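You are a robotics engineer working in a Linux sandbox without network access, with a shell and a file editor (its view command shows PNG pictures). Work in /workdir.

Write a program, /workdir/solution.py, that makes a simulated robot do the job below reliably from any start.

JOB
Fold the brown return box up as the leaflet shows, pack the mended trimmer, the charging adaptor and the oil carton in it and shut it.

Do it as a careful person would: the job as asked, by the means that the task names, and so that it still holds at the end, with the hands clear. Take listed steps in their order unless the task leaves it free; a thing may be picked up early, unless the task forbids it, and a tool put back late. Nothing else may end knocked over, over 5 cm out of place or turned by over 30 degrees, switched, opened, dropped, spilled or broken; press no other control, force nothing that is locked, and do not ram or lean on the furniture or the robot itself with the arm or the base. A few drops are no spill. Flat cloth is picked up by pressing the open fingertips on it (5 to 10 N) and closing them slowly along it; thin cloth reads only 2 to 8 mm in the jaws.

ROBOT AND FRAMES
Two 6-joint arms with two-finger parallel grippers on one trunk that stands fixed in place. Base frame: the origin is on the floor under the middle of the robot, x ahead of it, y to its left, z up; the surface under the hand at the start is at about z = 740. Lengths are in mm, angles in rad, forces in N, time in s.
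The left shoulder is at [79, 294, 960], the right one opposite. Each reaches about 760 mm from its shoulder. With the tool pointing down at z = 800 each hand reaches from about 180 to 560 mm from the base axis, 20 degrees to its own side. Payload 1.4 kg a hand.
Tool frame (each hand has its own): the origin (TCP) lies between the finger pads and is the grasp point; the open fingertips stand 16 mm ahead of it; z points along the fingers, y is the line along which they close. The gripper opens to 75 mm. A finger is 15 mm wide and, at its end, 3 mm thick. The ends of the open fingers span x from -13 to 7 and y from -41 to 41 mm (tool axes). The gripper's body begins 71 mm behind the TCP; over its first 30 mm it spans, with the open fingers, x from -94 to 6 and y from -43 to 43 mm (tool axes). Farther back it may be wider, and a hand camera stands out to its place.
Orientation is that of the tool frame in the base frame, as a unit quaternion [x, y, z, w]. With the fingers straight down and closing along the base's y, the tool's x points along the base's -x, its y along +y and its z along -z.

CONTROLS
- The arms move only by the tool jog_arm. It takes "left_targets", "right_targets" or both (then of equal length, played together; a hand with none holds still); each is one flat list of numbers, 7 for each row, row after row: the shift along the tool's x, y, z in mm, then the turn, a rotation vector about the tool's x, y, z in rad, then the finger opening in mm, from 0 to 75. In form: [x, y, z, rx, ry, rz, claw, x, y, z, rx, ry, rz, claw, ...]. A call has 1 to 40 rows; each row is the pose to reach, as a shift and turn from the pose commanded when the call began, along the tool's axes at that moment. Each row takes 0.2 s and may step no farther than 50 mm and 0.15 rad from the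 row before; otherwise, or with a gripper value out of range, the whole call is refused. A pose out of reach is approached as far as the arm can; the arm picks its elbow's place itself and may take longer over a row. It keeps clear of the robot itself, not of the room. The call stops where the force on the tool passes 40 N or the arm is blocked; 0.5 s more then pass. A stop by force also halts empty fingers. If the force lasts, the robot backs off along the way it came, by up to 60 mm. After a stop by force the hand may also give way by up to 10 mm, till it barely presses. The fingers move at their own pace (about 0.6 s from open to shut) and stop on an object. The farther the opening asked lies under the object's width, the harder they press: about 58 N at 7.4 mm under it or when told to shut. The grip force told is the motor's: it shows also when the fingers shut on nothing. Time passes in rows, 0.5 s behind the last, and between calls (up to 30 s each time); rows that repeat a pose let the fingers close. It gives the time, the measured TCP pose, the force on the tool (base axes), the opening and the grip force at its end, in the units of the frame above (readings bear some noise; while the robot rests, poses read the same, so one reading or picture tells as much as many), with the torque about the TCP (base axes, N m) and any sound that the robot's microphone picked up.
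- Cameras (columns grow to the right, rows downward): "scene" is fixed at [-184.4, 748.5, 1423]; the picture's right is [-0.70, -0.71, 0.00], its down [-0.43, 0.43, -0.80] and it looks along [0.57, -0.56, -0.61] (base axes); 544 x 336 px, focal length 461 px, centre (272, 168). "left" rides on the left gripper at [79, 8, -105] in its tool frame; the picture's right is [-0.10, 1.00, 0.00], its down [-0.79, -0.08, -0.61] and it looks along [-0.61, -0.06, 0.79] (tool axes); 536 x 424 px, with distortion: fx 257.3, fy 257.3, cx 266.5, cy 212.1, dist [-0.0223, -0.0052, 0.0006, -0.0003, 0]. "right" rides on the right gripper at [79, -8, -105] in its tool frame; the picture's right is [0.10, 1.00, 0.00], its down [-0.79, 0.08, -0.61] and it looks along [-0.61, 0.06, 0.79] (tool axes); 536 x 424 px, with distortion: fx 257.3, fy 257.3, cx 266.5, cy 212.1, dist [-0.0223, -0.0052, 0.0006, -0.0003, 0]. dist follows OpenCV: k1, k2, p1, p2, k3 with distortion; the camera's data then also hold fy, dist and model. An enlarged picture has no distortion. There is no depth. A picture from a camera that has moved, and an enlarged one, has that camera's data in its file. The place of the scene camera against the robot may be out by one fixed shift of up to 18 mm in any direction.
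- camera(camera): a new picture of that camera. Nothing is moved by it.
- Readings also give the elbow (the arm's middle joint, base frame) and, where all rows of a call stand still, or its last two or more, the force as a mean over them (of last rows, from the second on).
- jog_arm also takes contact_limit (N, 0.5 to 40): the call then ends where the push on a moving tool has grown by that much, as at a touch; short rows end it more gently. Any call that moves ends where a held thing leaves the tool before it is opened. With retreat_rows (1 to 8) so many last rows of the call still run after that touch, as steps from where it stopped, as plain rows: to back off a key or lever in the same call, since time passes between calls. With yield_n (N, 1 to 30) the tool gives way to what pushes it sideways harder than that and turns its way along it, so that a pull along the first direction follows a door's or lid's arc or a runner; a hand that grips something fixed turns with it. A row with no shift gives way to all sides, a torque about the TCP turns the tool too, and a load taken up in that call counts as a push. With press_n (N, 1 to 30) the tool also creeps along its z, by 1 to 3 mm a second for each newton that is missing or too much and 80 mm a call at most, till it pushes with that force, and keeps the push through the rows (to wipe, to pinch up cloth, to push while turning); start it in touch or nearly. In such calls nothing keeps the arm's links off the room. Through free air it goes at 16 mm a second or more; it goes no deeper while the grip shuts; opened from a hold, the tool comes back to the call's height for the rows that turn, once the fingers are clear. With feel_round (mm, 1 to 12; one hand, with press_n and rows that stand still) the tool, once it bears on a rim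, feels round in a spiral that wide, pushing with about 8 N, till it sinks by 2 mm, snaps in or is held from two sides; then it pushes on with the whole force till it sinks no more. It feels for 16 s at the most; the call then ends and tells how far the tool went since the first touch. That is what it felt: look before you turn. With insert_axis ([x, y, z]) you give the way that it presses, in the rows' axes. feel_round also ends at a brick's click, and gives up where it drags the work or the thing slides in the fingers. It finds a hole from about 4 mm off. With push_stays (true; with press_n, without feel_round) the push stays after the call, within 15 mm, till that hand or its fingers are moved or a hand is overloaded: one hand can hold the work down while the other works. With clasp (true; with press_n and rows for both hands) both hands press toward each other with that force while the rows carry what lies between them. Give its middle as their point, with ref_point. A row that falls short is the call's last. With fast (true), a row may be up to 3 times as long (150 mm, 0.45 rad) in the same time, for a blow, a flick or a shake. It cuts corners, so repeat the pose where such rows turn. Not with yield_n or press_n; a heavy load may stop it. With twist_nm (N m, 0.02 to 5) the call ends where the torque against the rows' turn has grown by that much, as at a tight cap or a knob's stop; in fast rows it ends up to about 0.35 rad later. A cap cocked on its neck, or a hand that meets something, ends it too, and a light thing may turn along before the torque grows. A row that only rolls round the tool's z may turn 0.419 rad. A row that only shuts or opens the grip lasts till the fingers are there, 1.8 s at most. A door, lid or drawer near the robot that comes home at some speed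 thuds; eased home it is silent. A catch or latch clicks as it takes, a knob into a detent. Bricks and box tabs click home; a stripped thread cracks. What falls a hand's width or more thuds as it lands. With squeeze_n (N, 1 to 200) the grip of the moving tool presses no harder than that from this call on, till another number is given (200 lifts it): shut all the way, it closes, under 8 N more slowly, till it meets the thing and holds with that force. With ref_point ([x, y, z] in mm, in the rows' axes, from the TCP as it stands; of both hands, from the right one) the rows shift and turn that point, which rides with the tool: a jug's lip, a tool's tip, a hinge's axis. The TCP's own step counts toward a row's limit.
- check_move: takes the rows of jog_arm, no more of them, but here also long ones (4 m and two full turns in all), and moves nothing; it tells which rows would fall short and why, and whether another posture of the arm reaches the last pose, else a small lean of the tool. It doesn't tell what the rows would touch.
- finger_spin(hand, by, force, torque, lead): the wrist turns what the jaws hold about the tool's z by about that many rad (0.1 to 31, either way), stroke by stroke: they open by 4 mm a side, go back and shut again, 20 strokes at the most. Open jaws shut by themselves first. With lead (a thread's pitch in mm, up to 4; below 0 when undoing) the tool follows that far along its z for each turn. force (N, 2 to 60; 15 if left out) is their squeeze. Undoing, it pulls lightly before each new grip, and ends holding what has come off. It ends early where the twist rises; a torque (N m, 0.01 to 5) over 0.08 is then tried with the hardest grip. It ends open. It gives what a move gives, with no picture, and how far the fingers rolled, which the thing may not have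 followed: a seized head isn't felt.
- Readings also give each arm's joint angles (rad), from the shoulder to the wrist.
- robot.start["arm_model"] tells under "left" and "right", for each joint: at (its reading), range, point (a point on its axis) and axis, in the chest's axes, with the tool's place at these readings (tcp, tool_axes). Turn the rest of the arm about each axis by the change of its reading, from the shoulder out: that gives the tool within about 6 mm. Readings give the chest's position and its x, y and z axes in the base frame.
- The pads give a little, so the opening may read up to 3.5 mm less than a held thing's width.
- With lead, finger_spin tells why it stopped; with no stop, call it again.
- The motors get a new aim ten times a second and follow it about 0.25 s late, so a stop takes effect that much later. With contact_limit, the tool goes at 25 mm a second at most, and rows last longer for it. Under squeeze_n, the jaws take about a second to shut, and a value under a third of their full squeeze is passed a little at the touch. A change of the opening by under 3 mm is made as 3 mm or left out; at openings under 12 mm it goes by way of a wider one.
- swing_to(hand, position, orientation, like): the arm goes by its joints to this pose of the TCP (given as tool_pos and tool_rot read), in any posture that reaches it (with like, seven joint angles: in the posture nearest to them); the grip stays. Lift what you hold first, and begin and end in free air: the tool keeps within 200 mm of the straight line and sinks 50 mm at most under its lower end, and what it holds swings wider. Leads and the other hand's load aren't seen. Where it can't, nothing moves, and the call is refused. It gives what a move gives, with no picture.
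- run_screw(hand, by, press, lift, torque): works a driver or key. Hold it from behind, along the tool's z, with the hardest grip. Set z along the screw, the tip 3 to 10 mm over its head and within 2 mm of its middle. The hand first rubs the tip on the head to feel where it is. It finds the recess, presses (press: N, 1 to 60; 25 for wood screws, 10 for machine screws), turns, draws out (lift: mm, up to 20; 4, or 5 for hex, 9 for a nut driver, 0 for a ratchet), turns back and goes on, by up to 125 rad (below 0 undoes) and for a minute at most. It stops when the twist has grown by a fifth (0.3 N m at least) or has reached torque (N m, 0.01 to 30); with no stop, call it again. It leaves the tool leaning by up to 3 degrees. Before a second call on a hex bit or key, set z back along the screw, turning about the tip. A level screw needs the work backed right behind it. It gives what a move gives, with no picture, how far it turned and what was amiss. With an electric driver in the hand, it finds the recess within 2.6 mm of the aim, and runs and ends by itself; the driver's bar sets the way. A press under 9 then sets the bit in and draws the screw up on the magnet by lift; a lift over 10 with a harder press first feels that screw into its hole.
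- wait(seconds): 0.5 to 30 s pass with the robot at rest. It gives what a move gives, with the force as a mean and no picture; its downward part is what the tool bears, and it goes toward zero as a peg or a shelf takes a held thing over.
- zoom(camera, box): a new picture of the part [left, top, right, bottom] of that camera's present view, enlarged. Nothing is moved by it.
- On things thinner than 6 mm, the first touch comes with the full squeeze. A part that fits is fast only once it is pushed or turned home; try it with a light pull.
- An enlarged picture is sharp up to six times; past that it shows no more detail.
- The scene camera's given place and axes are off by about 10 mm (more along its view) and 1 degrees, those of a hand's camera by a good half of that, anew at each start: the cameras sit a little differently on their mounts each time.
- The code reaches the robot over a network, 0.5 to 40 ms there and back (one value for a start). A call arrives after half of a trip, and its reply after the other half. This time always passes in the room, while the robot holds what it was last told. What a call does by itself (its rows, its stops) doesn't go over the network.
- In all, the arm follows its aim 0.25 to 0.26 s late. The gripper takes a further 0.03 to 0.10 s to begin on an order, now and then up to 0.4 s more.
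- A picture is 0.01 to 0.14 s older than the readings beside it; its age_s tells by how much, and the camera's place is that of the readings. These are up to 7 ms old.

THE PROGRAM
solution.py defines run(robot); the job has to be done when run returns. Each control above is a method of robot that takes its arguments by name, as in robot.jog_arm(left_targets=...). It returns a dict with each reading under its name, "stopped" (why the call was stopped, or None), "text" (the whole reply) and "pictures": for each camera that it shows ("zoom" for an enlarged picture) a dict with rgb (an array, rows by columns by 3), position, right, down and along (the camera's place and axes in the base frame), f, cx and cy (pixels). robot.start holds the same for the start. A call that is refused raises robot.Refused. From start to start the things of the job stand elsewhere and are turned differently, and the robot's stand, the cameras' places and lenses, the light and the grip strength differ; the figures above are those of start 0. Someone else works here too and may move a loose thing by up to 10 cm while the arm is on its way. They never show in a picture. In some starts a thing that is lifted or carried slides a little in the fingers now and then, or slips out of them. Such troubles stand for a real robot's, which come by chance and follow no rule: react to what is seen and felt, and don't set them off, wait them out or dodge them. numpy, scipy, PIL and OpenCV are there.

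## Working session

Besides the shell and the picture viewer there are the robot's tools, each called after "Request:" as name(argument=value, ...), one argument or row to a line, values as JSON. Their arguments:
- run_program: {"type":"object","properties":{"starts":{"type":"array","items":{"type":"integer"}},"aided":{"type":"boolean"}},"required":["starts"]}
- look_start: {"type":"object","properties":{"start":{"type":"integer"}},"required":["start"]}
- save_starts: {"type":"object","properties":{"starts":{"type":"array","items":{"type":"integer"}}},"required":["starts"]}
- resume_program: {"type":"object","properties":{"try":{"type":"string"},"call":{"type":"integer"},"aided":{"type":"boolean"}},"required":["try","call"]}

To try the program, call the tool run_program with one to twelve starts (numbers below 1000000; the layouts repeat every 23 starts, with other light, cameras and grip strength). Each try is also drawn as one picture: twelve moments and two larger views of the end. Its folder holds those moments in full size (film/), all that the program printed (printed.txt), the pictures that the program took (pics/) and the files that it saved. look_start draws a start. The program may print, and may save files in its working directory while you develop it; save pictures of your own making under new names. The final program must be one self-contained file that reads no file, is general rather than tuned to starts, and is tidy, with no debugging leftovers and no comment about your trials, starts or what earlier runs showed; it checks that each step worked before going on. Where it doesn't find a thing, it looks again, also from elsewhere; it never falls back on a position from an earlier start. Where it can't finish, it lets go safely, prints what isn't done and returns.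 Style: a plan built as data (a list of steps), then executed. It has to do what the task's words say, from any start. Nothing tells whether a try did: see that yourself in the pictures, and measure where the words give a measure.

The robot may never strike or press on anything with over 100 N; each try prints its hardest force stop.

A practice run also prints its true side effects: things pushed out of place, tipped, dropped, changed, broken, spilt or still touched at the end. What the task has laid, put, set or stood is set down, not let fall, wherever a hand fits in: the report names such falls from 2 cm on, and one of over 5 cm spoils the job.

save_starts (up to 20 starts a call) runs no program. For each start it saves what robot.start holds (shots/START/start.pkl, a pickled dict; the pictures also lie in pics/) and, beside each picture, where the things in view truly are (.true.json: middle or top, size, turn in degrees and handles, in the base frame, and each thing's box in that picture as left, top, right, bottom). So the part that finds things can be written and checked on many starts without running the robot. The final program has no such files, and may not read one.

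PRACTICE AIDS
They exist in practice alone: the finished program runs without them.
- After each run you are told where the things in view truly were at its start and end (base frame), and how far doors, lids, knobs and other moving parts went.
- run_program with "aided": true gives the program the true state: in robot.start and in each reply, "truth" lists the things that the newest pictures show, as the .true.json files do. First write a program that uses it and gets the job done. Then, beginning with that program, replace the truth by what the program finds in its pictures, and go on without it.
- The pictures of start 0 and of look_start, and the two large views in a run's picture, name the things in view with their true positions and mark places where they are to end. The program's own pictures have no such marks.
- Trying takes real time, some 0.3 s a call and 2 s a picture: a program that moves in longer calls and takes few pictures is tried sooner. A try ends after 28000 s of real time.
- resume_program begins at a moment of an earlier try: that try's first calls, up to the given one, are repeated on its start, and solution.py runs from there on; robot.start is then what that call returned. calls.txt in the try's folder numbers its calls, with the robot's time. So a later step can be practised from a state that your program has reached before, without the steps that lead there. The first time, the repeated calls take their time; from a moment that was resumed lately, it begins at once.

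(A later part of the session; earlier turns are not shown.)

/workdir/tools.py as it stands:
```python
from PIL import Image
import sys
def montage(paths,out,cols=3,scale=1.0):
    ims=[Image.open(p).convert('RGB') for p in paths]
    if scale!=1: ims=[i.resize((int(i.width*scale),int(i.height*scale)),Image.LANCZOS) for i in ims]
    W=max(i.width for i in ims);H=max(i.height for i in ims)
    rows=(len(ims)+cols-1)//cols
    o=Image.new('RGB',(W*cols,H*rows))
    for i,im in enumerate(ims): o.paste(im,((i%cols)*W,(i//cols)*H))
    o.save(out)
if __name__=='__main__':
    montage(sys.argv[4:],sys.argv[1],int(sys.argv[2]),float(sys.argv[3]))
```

```bash
cd /workdir; python3 tools.py tmp/a.png 2 1.3 runs/061_start13/pics/949_right.png runs/061_start13/pics/952_right.png runs/061_start13/pics/957_right.png runs/061_start13/pics/956_scene.png; cat dev/see.py; cat dev/track.py dev/debug.py
```

```text
import cv2
TABLE=740.
CARD=2.6
def mirror(half): return list(half)+[(-u,v) for u,v in reversed(half)]
G=dict(su=153.,e0=104.,e1=151.5,ef=141.7,eb=140.,ech=9.5,ecv=20.,fw=101.5,iw0=98.,iw1=96.,iv=193.,tab=2.5,t0=40.,t1=72.,s0=38.,s1=74.,sv0=82.3,sv1=78.,bw=101.5,lw=97.5,
       w0=145.,wa=109.,wav=150.,wb=120.,wbv=160.,wc=131.,wcv=175.,w1=138.5,w1v=191.,w2v=277.,w3v=294.,f0=92.,f1=81.,fv=344.,sh=83.2)
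G.update({'e0': 105.6, 'e1': 151.1, 'ef': 142.9, 'eb': 141.6, 'ech': 9.9, 'ecv': 20.2, 'fw': 102.1, 'iw0': 99.1, 'iw1': 96.4, 'iv': 193.2, 'tab': 2.9, 't0': 39.8, 't1': 71.7, 's0': 38.0, 's1': 74.1, 'sv0': 82.5, 'sv1': 77.0, 'bw': 101.5, 'lw': 98.2, 'w0': 144.0, 'wa': 110.6, 'wav': 149.1, 'wb': 121.0, 'wbv': 159.0, 'wc': 131.3, 'wcv': 174.5, 'w1': 140.0, 'w1v': 191.8, 'w2v': 277.5, 'w3v': 294.2, 'f0': 92.2, 'f1': 80.4, 'fv': 343.3, 'sh': 83.2})
def make_panels(G):
    g=type('g',(),G); X,Y=np.array([1.,0,0]),np.array([0,1.,0])
    P={'base':(None,None,None,mirror([(101.5,-86.7),(101.5,86.7)]))}
    P['front']=('base',(0,-86.7),-X,mirror([(g.fw,-137.7),(g.fw,-86.7)]))
    P['top']=('front',(0,-137.7),-X,mirror([(g.iw0,-144.4),(g.iw0,-137.7)]))
    P['inner']=('top',(0,-144.4),-X,mirror([(g.t0,-g.iv),(g.t0+1,-g.iv-g.tab),(g.t1-1,-g.iv-g.tab),(g.t1,-g.iv),(g.iw1,-g.iv),(g.iw0,-144.4)]))
    P['back']=('base',(0,86.7),X,mirror([(g.bw,86.7),(g.bw,137.6)]))
    P['lid']=('back',(0,137.6),X,mirror([(g.lw,137.6),(g.lw,301)]))
    P['flap']=('lid',(0,301),X,mirror([(g.f0,301),(g.f1,g.fv)]))
    for n,s in (('near',-1),('far',1)):
        def m(pts): return [(s*u,v) for u,v in pts][::s]
        P[n]=('base',(s*101.5,0),-s*Y,m([(101.5,-g.sh),(g.su,-g.sh),(g.su,g.sh),(101.5,g.sh)]))
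        P[n+' front ear']=(n,(0,-83.2),-X,m([(g.e0,-g.ef),(g.e1-g.ech,-g.ef),(g.e1,-g.ef+g.ecv),(g.e1,-83.2),(g.e0,-83.2)]))
        P[n+' back ear']=(n,(0,83.2),X,m([(g.e0,83.2),(g.e1,83.2),(g.e1,g.eb-g.ecv),(g.e1-g.ech,g.eb),(g.e0,g.eb)]))
        P[n+' wing']=('lid',(s*97.5,0),-s*Y,m([(g.lw,g.w0),(g.wa,g.wav),(g.wb,g.wbv),(g.wc,g.wcv),(g.w1,g.w1v),(g.w1,g.w2v),(g.lw,g.w3v)]))
    holes=[[(a,-g.sv0),(a,-g.sv1),(b,-g.sv1),(b,-g.sv0)] for a,b in ((g.s0,g.s1),(-g.s1,-g.s0))]
    return P,holes
PANELS,SLOTS=make_panels(G)
def inside(poly,q):
    poly=np.asarray(poly,float); a,b=poly[None],np.roll(poly,-1,0)[None]; q=q[:,None]
    cross=(a[...,1]>q[...,1])!=(b[...,1]>q[...,1])
    x=a[...,0]+(q[...,1]-a[...,1])*(b[...,0]-a[...,0])/np.where(cross,b[...,1]-a[...,1],1)
    return (cross&(q[...,0]<x)).sum(1)%2==1
def outline(panels,slots,counts=None,pitch=5.):
    out=[];cs=[]
    for name,poly in [(n,p[3]) for n,p in panels.items()]+[('base',s) for s in slots]:
        poly=np.array(poly,float)
        for a,b in zip(poly,np.roll(poly,-1,0)):
            L=np.linalg.norm(b-a); t=(b-a)/L; n=np.array([t[1],-t[0]])
            if counts is None:
                k=int((L-2)/pitch+0.5); s=(1+(L-2)*(np.arange(k)+.5)/max(k,1))/L; p=a+(b-a)*s[:,None]
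                if k:
                    cut=~np.any([inside(o[3],p+n*.6) for nn,o in panels.items() if nn!=name],0); s=s[cut]
                cs.append(s)
            else: s=counts[len(cs)]; cs.append(s)
            out+=[(list(panels).index(name),*(a+(b-a)*x),*n) for x in s]
    return np.array(out),cs
EDGES,_COUNTS=outline(PANELS,SLOTS)
def panel_poses(angles):
    T={}
    for n,(parent,pivot,axis,_) in PANELS.items():
        if parent is None: T[n]=pose([0,0,CARD/2],np.eye(3)); continue
        R=rv(axis*np.radians(angles.get(n,0.))); c=np.array([*pivot,0.])
        T[n]=T[parent]@pose(c-R@c,R)
    return T
def xf(T,p): return np.asarray(p,float)@T[:3,:3].T+T[:3,3]
def nudge(x): return pose(x[:3],rv(np.radians(x[3:6])))
MOUNT={h:pose([79,8*s,-105],np.array([[-.097*s,.9953,0],[-.787,-.0767*s,-.6121],[-.6093,-.0594*s,.7908]]).T) for h,s in (('left',1),('right',-1))}
for _h in MOUNT:
    _u,_s,_v=np.linalg.svd(MOUNT[_h][:3,:3]); MOUNT[_h][:3,:3]=_u@_v
class View:
    def __init__(s,pic,cast=None):
        s.rgb=np.asarray(pic['rgb'],np.float32); s.h,s.w=s.rgb.shape[:2]
        s.f=np.array([pic['f'],pic.get('fy',pic['f'])]); s.c=np.array([pic['cx'],pic['cy']])-.5
        s.dist=np.array(pic.get('dist',np.zeros(5)),float)
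        u,_,v=np.linalg.svd(np.c_[pic['right'],pic['down'],pic['along']]); s.told=pose(pic['position'],u@v)
        s.cast=s.find_cast(cast)
        s.bal=s.rgb/np.exp([s.cast[0],0,s.cast[1]]).astype(np.float32)
        s.brown=s.bal@np.float32([1,-.3,-.7]); s.lum=s.rgb.mean(-1)
    def find_cast(s,known):
        im=cv2.GaussianBlur(s.rgb,(0,0),1.5)[::2,::2]; im=im[(im.mean(-1)>35)&(im.max(-1)<250)]+1
        ea,eb=np.arange(-.4,.7,.01),np.arange(-.7,.2,.01)
        H=np.histogram2d(np.log(im[:,0]/im[:,1]),np.log(im[:,2]/im[:,1]),bins=[ea,eb])[0]; H=cv2.GaussianBlur(H,(0,0),2)
        S=np.sqrt(H)+np.sqrt(np.roll(H,(-33,12),(0,1)))
        c,r=(np.array([-.08,-.25]),.16) if known is None else (known,.05)
        A,B=np.meshgrid(ea[:-1]+.005,eb[:-1]+.005,indexing='ij'); S[np.hypot(A-c[0],B-c[1])>r]=-1
        i=np.unravel_index(S.argmax(),S.shape); return np.array([A[i],B[i]])
    def project(s,c):
        z=np.maximum(c[...,2:],1e-3); q=c[...,:2]/z; x,y=q[...,0],q[...,1]
        k1,k2,p1,p2,k3=s.dist; r2=np.minimum(x*x+y*y,3); k=1+r2*(k1+r2*(k2+r2*k3))
        return np.stack([x*k+2*p1*x*y+p2*(r2+2*x*x),y*k+p1*(r2+2*y*y)+2*p2*x*y],-1)*s.f+s.c
    def rays(s,px):
        px=np.asarray(px,float); q=(px-s.c)/s.f; one=np.ones(q.shape[:-1]+(1,))
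        for _ in range(4): q=q-(s.project(np.concatenate([q,one],-1))-px)/s.f
        return np.concatenate([q,one],-1)
    def within(s,px,m=3): return (px[...,0]>m)&(px[...,0]<s.w-1-m)&(px[...,1]>m)&(px[...,1]<s.h-1-m)
    def profile(s,img,p,n,R):
        t=np.c_[-n[:,1],n[:,0]]; d=np.arange(-R-4,R+4.1,.5); out=0
        for k in (-2,-1,0,1,2):
            q=((p+t*k*1.2)[:,None]+n[:,None]*d[None,:,None]).astype(np.float32)
            out=out+cv2.remap(img,q[...,0],q[...,1],cv2.INTER_LINEAR,borderMode=cv2.BORDER_REPLICATE)/5
        return out
    def find_edges(s,img,p,n,R,either=None,floor=4.,least=.1):
        """offset along n at which img drops, and the drop's strength"""
        pr=s.profile(img,p,n,R); k=np.arange(-8,9)*.5; ker=(-k*np.exp(-k*k/2/1.1**2)); ker/=ker[ker>0].sum()
        step=cv2.filter2D(pr,-1,ker[None].astype(np.float32))[:,8:-8]
        level=cv2.dilate(np.abs(pr),np.ones((1,13),np.uint8))[:,8:-8]
        sc=step/(level+floor)
        if either is not None: sc=np.where(either[:,None],np.abs(sc),sc)
        d=np.arange(-R,R+.1,.5); i=(sc*np.exp(-d*d/2/(R*1.1)**2)).argmax(1); ok=(i>0)&(i<len(d)-1); r=np.arange(len(i)); i=np.clip(i,1,len(d)-2)
        st=np.abs(step)
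        for _ in range(2): i=np.clip(i+np.argmax([st[r,i-1],st[r,i],st[r,i+1]],0)-1,1,len(d)-2)
        a,b,c=st[r,i-1],st[r,i],st[r,i+1]
        off=d[i]+.5*np.clip((a-c)/np.minimum(2*(a-2*b+c),-1e-6),-.5,.5)
        return off,np.where(ok&(sc[r,i]>least),sc[r,i],0)
def solve(fun,x,x0,sigma,weights,scale,rounds=3):
    """robust Gauss-Newton with a Gaussian prior; returns x, residuals, covariance"""
    prior=np.diag(1/sigma**2) if sigma.ndim==1 else np.linalg.inv(sigma)
    for _ in range(rounds):
        r=fun(x); J=np.stack([(fun(x+e)-r)/.02 for e in np.eye(len(x))*.02],1)
        w=weights/(1+(r/scale)**2)**2
        H=J.T@(J*w[:,None])+prior
        x=x-np.linalg.solve(H,J.T@(w*r)+prior@(x-x0))
    return x,fun(x),np.linalg.inv(H)
FINGER=np.array([(7,0,16),(-4,0,16),(7,3,16),(-4,3,16),(7,7.5,-12),(-28,7.5,-16),(-28,0,-16),(7,0,-66),(9,26,-66),(-58,0,-48),(-58,26,-50),(-58,0,-66)],float)
BODY=np.array([(x,y,z) for x in (-94,9) for y in (-52,52) for z in (-50 if x<0 else -64,-101)],float)
def hand_hulls(w):
    return [FINGER*[1,s,1]+[0,s*w/2,0] for s in (-1,1)]+[BODY]
def hull_mask(view,hulls,grow):
    m=np.zeros((view.h,view.w),np.uint8)
    for c in hulls:
        c=c[c[:,2]>5]
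        if len(c)>2: cv2.fillConvexPoly(m,cv2.convexHull(np.clip(view.project(c),-3000,3000).astype(np.int32)),1)
    return cv2.dilate(m,cv2.getStructuringElement(cv2.MORPH_ELLIPSE,(2*grow+1,2*grow+1)))
def hits(T,eye,X,skip,beyond=False):
    """which sight lines from eye to the points X meet a panel before (or beyond) them"""
    out=np.zeros(len(X),bool)
    for i,(n,Tp) in enumerate(T.items()):
        Ti=inv(Tp); e=xf(Ti,eye); p=xf(Ti,X); dz=e[2]-p[:,2]; s=e[2]/np.where(np.abs(dz)<1e-6,1e-6,dz)
        L=np.linalg.norm(p-e,axis=1)
        m=((s-1)*L>-4 if beyond else ((1-s)*L>1.5)&(s>0))&(skip!=i)
        if m.any(): out[m]|=inside(PANELS[n][3],(e+(p[m]-e)*s[m,None])[:,:2])
    return out
def edge_points(angles,side,E=None):
    E=EDGES if E is None else E
    T=np.array(list(panel_poses(angles).values()))[E[:,0].astype(int)]
    X=np.einsum('nij,nj->ni',T[:,:3,:3],np.c_[E[:,1:3],side*CARD/2])+T[:,:3,3]
    return X,T
def match_edges(view,C,angles,mask,R,E=None):
    """C: the camera in the box frame. Returns the edge samples in view, their side, image normals, found places, weights."""
    E=EDGES if E is None else E
    X,T=edge_points(angles,np.zeros(len(E)),E); eye=C[:3,3]; Ci=inv(C)
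    side=np.sign(((eye-X)*T[:,:3,2]).sum(1)); X=X+T[:,:3,2]*(side*CARD/2)[:,None]
    N=np.einsum('nij,nj->ni',T[:,:3,:2],E[:,3:5]); c=xf(Ci,X); p=view.project(c)
    t=view.project(xf(Ci,X+np.cross(T[:,:3,2],N)))-p; n=np.c_[t[:,1],-t[:,0]]; ln=np.linalg.norm(n,axis=1); n/=ln[:,None]+1e-9
    out=((view.project(xf(Ci,X+N))-p)*n).sum(1); n*=np.where(out<0,-1,1)[:,None]
    ok=(c[:,2]>25)&view.within(p,4)&(np.abs(out)>.12*view.f[0]/np.linalg.norm(c,axis=1))&(ln>.1)
    for k in (-.6,0,.6):
        q=np.clip(np.round(p+n*k*R),0,[view.w-1,view.h-1]).astype(int); ok&=mask[q[:,1],q[:,0]]==0
    I=np.flatnonzero(ok); P=panel_poses(angles); own=E[I,0]
    I=I[~(hits(P,eye,X[I],own)|hits(P,eye,X[I]-N[I]*2.5,own))]
    if not len(I): return I,side[I],n[I],p[I],np.zeros(0)
    on_card=hits(P,eye,X[I]+N[I]*1.5,E[I,0],beyond=True)
    cut_seen=(unit_rows(eye-X[I])*N[I]).sum(1)>.25
    off,sc=view.find_edges(view.brown,p[I],n[I],R,either=on_card&~cut_seen)
    w=np.minimum(sc/.35,1)*np.where(on_card&~cut_seen,.5,1)*np.minimum(ln[I]*5/4,1)
    return I,side[I],n[I],p[I]+n[I]*off[:,None],w
def unit_rows(v): return v/np.linalg.norm(v,axis=-1,keepdims=True)
def find_blank(view,C,mask):
    """coarse place of the flat blank from a camera at C (base frame): pose and score"""
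    cell=5.; x,y=np.meshgrid(np.arange(-50,1000,cell),np.arange(-500,900,cell),indexing='ij')
    c=xf(inv(C),np.stack([x,y,x*0+TABLE+CARD],-1)); p=view.project(c); q=p.astype(np.float32)
    ratio=cv2.GaussianBlur(view.brown,(0,0),1.2)/(cv2.GaussianBlur(view.bal[...,1],(0,0),1.2)+4)
    ev=np.where(ratio>.27,1.,np.where(view.lum>30,-1.,-.5)).astype(np.float32)*(mask==0)
    ev=cv2.remap(ev,q[...,0],q[...,1],cv2.INTER_LINEAR)*(view.within(p)&(c[...,2]>50)&(np.hypot(c[...,0],c[...,1])<1.6*c[...,2]))
    best=(-1e9,None)
    for yaw in np.arange(-45,76,3.):
        t=np.zeros((161,161),np.uint8)
        for P in PANELS.values(): cv2.fillPoly(t,[np.round(((np.array(P[3])@rz(yaw)[:2,:2].T)[:,::-1]/cell+80)*8).astype(np.int32)],1,shift=3)
        t=t+.999*(cv2.dilate(t,np.ones((7,7),np.uint8))-t)*-1.
        S=cv2.filter2D(ev.astype(np.float32),-1,t.astype(np.float32),borderType=cv2.BORDER_CONSTANT); i=np.unravel_index(S.argmax(),S.shape)
        if S[i]>best[0]: best=(S[i],pose([x[i],y[i],TABLE],rz(yaw)))
    return best[1],best[0]*cell*cell/1.3e5
def fit_box(view,C,angles,mask,free=None,shift=15.,turn=3.,radii=(16,10,6,3,2.5),S=None):
    """refines the camera's pose C in the box frame and the free fold angles {name: sigma}"""
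    free=free or {}; names=list(free); x0=np.r_[np.zeros(6),[angles.get(n,0.) for n in names]]; x=x0.copy()
    sigma=np.diag(np.r_[[shift]*3,[turn]*3,[free[n] for n in names]]**2.)
    if S is not None: sigma[:6,:6]=S
    def state(x): return C@nudge(x),{**angles,**dict(zip(names,x[6:]))}
    cov=sigma; good=0; I=[]
    for R in radii:
        I,side,n,q,w=match_edges(view,*state(x),mask,R)
        if len(I)<8: return C,angles,dict(good=0,seen=len(I),cov=sigma,rms=9.,x=x0)
        def fun(x):
            Cx,a=state(x); return ((view.project(xf(inv(Cx),edge_points(a,side,EDGES[I])[0]))-q)*n).sum(1)
        x,r,cov=solve(fun,x,x0,sigma,w/(R/4+.5)**2,R*.5)
        good=(w>0)&(np.abs(r)<1.2)
    return (*state(x),dict(x=x,good=int(good.sum()),seen=len(I),cov=cov,rms=float(np.sqrt(np.mean(r[good]**2))) if good.any() else 9.,pts=(q,w,r)))
TIP_LINES=[((6.5,2.3,14.5),(6.5,6.2,-8),9),((6.5,7.4,-12.5),(6.5,13.2,-26),4),((6.5,.3,15.9),(6.5,1.9,15.9),3),((4.5,-.3,16.3),(-3.5,-.3,16.3),4),((-6,-.3,14.6),(-16,-.3,3),5)]
def tip_samples(w):
    X,D,S=[],[],[]
    for s in (-1,1):
        for a,b,n in TIP_LINES:
            a,b=[np.array(p)*[1,s,1]+[0,s*(w/2+.7),0] for p in (a,b)]
            X+=list(a+(b-a)*np.linspace(0,1,n)[:,None]); D+=[unit(b-a)]*n; S+=[s]*n
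    return np.array(X),np.array(D),np.array(S)
def fit_mount(view,M,w):
    """the camera's pose in the tool frame from the outline of the open fingertips"""
    X,D,S=tip_samples(w); light=cv2.GaussianBlur(view.lum,(0,0),.6)
    def outline(M):
        Mi=inv(M); p=view.project(xf(Mi,X)); t=unit_rows(view.project(xf(Mi,X+D))-p); n=np.c_[t[:,1],-t[:,0]]
        core=view.project(xf(Mi,np.c_[S*0+2,S*(w/2+3),S*0-8]))
        return p,n*np.sign(((p-core)*n).sum(1))[:,None]
    L=np.log(cv2.GaussianBlur(view.lum,(0,0),1.)+8); gx,gy=cv2.Sobel(L,-1,1,0)/8,cv2.Sobel(L,-1,0,1)/8
    p,n=outline(M); d=np.arange(-45,46); found=[]
    for s in (-1,1):
        q=np.round(p[S==s]).astype(int); iy,ix=q[:,1,None,None]+d[:,None],q[:,0,None,None]+d
        found.append(np.clip(gx[iy,ix]*n[S==s,0,None,None]+gy[iy,ix]*n[S==s,1,None,None],-.08,.08).mean(0))
    reach=np.ones((13,31),np.uint8); a,b=found
    i=np.unravel_index((a+cv2.dilate(b.astype(np.float32),reach)).argmax(),a.shape)
    j=np.unravel_index((b-9*((np.abs(d-d[i[0]])[:,None]>6)|(np.abs(d-d[i[1]])>15))).argmax(),b.shape)
    q=p+np.where(S[:,None]<0,[d[i[1]],d[i[0]]],[d[j[1]],d[j[0]]]); x0=np.zeros(6); x=x0; sigma=np.array([6,6,6,.4,.4,.8]); wt=np.ones(len(p))
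    def fun(x): return ((view.project(xf(inv(M@nudge(x)),X))-q)*n).sum(1)
    x,r,_=solve(fun,x,x0,sigma,wt*4,100)
    for R in (3,2,1.5):
        p,n=outline(M@nudge(x)); off,sc=view.find_edges(light,p,-n,R); q=p-n*off[:,None]
        x,r,_=solve(fun,x,x0,sigma,(sc>0)*6.,R*.5)
    good=(sc>0)&(np.abs(r)<.8)
    return M@nudge(x),min(good[S<0].mean(),good[S>0].mean()),x
HANDS=('left','right')
OTHER={'left':'right','right':'left'}
def twist(T): return np.r_[T[:3,3],np.degrees(Rot.from_matrix(T[:3,:3]).as_rotvec())]
class Tracker:
    """Kalman filter over the box's place and each arm's error (joint offsets, shift, local rest)."""
    LOCAL=np.array([1.5,1.5,1.2,.5,.5,.35])
    ARM=np.r_[.7,1,1,3,2,3,6,6,5,LOCAL]
    AT={'left':3,'right':18}
    def __init__(s):
        s.x=np.zeros(33); s.P=np.diag(np.r_[30,30,5,s.ARM,s.ARM]**2); s.last={}; s._ref={}
    def box(s,x=None):
        x=s.x if x is None else x; return pose([x[0],x[1],TABLE],rz(x[2]))
    def set_box(s,B,mm,deg):
        s.x[:3]=B[0,3],B[1,3],np.degrees(np.arctan2(B[1,0],B[0,0])); s.P[:3]=0; s.P[:,:3]=0; s.loosen(mm,deg)
    def loosen(s,mm,deg): s.P[:3,:3]+=np.diag([mm,mm,deg])**2
    def true(s,h,T,x=None):
        a=(s.x if x is None else x)[s.AT[h]:][:15]; key=(h,a[:6].tobytes())
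        if key not in s._ref:
            ref=pose([380,100 if h=='left' else -100,790],DOWN); s._ref[key]=bend(h,ref,a[:6])[:3,3]-ref[:3,3]
        T=bend(h,T,a[:6])
        return pose(T[:3,3]-s._ref[key]+a[6:9]+a[9:12],rv(np.radians(a[12:15]))@T[:3,:3])
    def read(s,h,want):
        T=want
        for _ in range(3):
            t=s.true(h,T); T=pose(T[:3,3]+want[:3,3]-t[:3,3],want[:3,:3]@t[:3,:3].T@T[:3,:3])
        return T
    def travel(s,h,T):
        if h in s.last:
            d=twist(inv(s.last[h])@T); k=np.exp(-np.hypot(np.hypot(np.linalg.norm(d[:3])/250,np.linalg.norm(d[3:])/70),.08))
            i=slice(s.AT[h]+9,s.AT[h]+15); s.x[i]*=k; s.P[i]*=k; s.P[:,i]*=k; s.P[i,i]+=np.diag(s.LOCAL**2*(1-k*k))
        s.last[h]=T
    def predict(s,h,T,M):
        s.travel(h,T)
        def cam(x): return inv(s.box(x))@s.true(h,T,x)@M
        C=cam(s.x); J=np.zeros((6,33))
        for i in (0,1,2,*range(s.AT[h],s.AT[h]+15)): J[:,i]=twist(inv(C)@cam(s.x+np.eye(33)[i]*.05))/.05
        return C,J,J@s.P@J.T
    def update(s,J,S,step,cov):
        K=s.P@J.T@np.linalg.inv(S); s.x=s.x+K@step; s.P=s.P-K@(S-cov)@K.T; s._ref={}
import pickle,threading,os,_thread,sys,time
from PIL import Image
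_LOG=open('log.txt','w',buffering=1); _print=print
def print(*a): _print(*a,file=_LOG)
np.set_printoptions(precision=1,suppress=True,linewidth=200)
def watchdog(sec):
    def bark(): print('WATCHDOG'); _thread.interrupt_main()
    for t in (threading.Timer(sec,bark),threading.Timer(sec+20,lambda:os._exit(1))): t.daemon=True; t.start()
SHORT={'left side':'near','right side':'far','left front ear':'near front ear','right front ear':'far front ear','left back ear':'near back ear','right back ear':'far back ear',
       'front wall':'front','wall top':'top','inner wall':'inner','back wall':'back','lid':'lid','lid flap':'flap','left lid wing':'near wing','right lid wing':'far wing'}
def abbr(k): return ''.join(w[0] for w in k.split()) if ' ' in k else k
USE_TRUTH=True
class Dev(Cell):
    tb=None; verbose=False; npic=0
    def picture(s,h):
        r=s.robot.camera(camera=h); s.truth(r); s.npic+=1; return r['pictures'][h]
    def truth(s,r):
        s.seen={}
        if 'truth' not in r: return
        t=r['truth']; t=t['things'] if isinstance(t,dict) else t
        s.T={x['name'].replace('brown return box','').strip():x for x in t}
        s.seen={SHORT.get(k,k):x['now'] for k,x in s.T.items() if 'now' in x}; s.tb=s.T.get('',s.tb)
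        if USE_TRUTH: s.angles.update(s.seen)
    def tell(s):
        b=s.tb; t=f"box {b['centre'][0]:.0f},{b['centre'][1]:.0f},{b['centre'][2]-740:.0f} y{b['yaw']:.0f} t{b['tilt']} " if b else ''
        same=t==getattr(s,'toldbox',None); s.toldbox=t; return ('' if same else t)+s.changed()
    def changed(s):
        old=s.__dict__.setdefault('told',{}); new={k:a for k,a in s.seen.items() if abs(a-old.get(k,0))>1.5}; old.update(new)
        return ' '.join(f'{abbr(k)}={a:.0f}' for k,a in new.items())
    def peek(s,cam='scene',note=''):
        s.picture(cam); print('  PEEK',note,'t%.0f'%s.r['time'],s.tell())
    def look(s,h,free=None):
        ok=Cell.look(s,h,free); i=s.last[3]
        if not ok: s.snap('bad%d'%s.npic)
        if s.verbose or not ok: print('  look',h[0],'ok' if ok else 'BAD',i['good'],i['seen'],'est',s.K.x[:3],'|',s.tell())
        return ok
    def locate(s,h,free=None):
        s.K.loosen(3,.7)
        if not s.look(h,free):
            b=s.tb; s.K.set_box(pose([*b['centre'][:2],740],rz(b['yaw'])),3,1); s.look(h)
    def play(s,goals,**k):
        ok=Cell.play(s,goals,**k); bad=[l for l in s.r['text'].split('\n') if 'ound' in l or 'lick' in l or 'hud' in l or 'reach' in l]
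        if not ok or bad: print('  STOP' if not ok else '  NOTE','t%.0f'%s.r['time'],s.r['stopped'],bad)
        return ok
    def show(s,h,note='',at=TIP):
        m=s.inbox(h); print('   ',note,h[0],'tip',xf(m,at).round(),'F',(s.K.box()[:3,:3].T@s.r[h+'_contact_force']).round(),'w',s.width(h),'g',round(s.r[h+'_finger_force']))
    tracing=True
    def trace(s,h,way,push):
        if s.tracing:
            s.picture(h); p=xf(way.T,way.at); print('   >',p.round(),'lag',(p-xf(s.inbox(h),way.at)).round(),'push',push.round(),'w %.0f'%s.width(h),s.tell())
    def choose(s,*a,**k):
        t=time.time(); o=Cell.choose(s,*a,**k); print('  plan',o[0][0],[x for x in o[0][3] if np.ndim(x)<2],'|',o[1][3],'spare %.0f'%s.spare,'%.1fs'%(time.time()-t)); return o
    def mark(s,name):
        s.r=s.robot.wait(seconds=.5); d={k:v for k,v in s.__dict__.items() if k not in('robot','r','K','last')}; d['K']=s.K.__dict__
        pickle.dump(d,open(f'state_{name}.pkl','wb')); print('MARK',name,'%.1f'%s.r['time'])
    def snap(s,name):
        view,C,angles,info=s.last; Image.fromarray(draw(view,C,angles,view.mask,info,1)).save(f'fit_{name}.png')
def begin(robot,limit=1200):
    watchdog(limit); c=Dev(robot)
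    if 'STATE' in globals():
        d=pickle.loads(STATE); c.K.__dict__.update(d.pop('K')); c.__dict__.update(d); return c
    c.peek(); b=c.tb; c.K.set_box(pose([*b['centre'][:2],740],rz(b['yaw'])),3,1); Bi=rz(-b['yaw'])
    c.travel({'left':Way(pose([-20,90,170],Bi@rz(-20)@DOWN),75),'right':Way(pose([-30,-190,170],Bi@rx(15)@rz(35)@DOWN),75)})
    c.look('left'); c.look('right'); print('mounted',c.mounted); return c
def draw(view,C,angles,mask=None,info=None,sc=2):
    im=np.clip(view.rgb*130/np.percentile(view.lum,85),0,255).astype(np.uint8); im=cv2.resize(im,None,fx=sc,fy=sc,interpolation=cv2.INTER_CUBIC)
    if mask is not None:
        cs,_=cv2.findContours(cv2.resize(mask,None,fx=sc,fy=sc),cv2.RETR_LIST,cv2.CHAIN_APPROX_NONE); cv2.drawContours(im,cs,-1,(80,80,255),1)
    X,T=edge_points(angles,np.zeros(len(EDGES))); side=np.sign(((C[:3,3]-X)*T[:,:3,2]).sum(1)); X,_=edge_points(angles,side)
    c=xf(inv(C),X); vis=(c[:,2]>20)&~hits(panel_poses(angles),C[:3,3],X,EDGES[:,0]); p=view.project(c[vis])
    for a in p[view.within(p,0)]: cv2.circle(im,tuple(np.round((a+.5)*sc-.5).astype(int)),1,(0,255,255),-1)
    if info and 'pts' in info:
        for a,w,r in zip(*info['pts']):
            if w<=0 or abs(r)>1.2: cv2.circle(im,tuple(np.round((a+.5)*sc-.5).astype(int)),1,(255,0,0),-1)
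    return im
```

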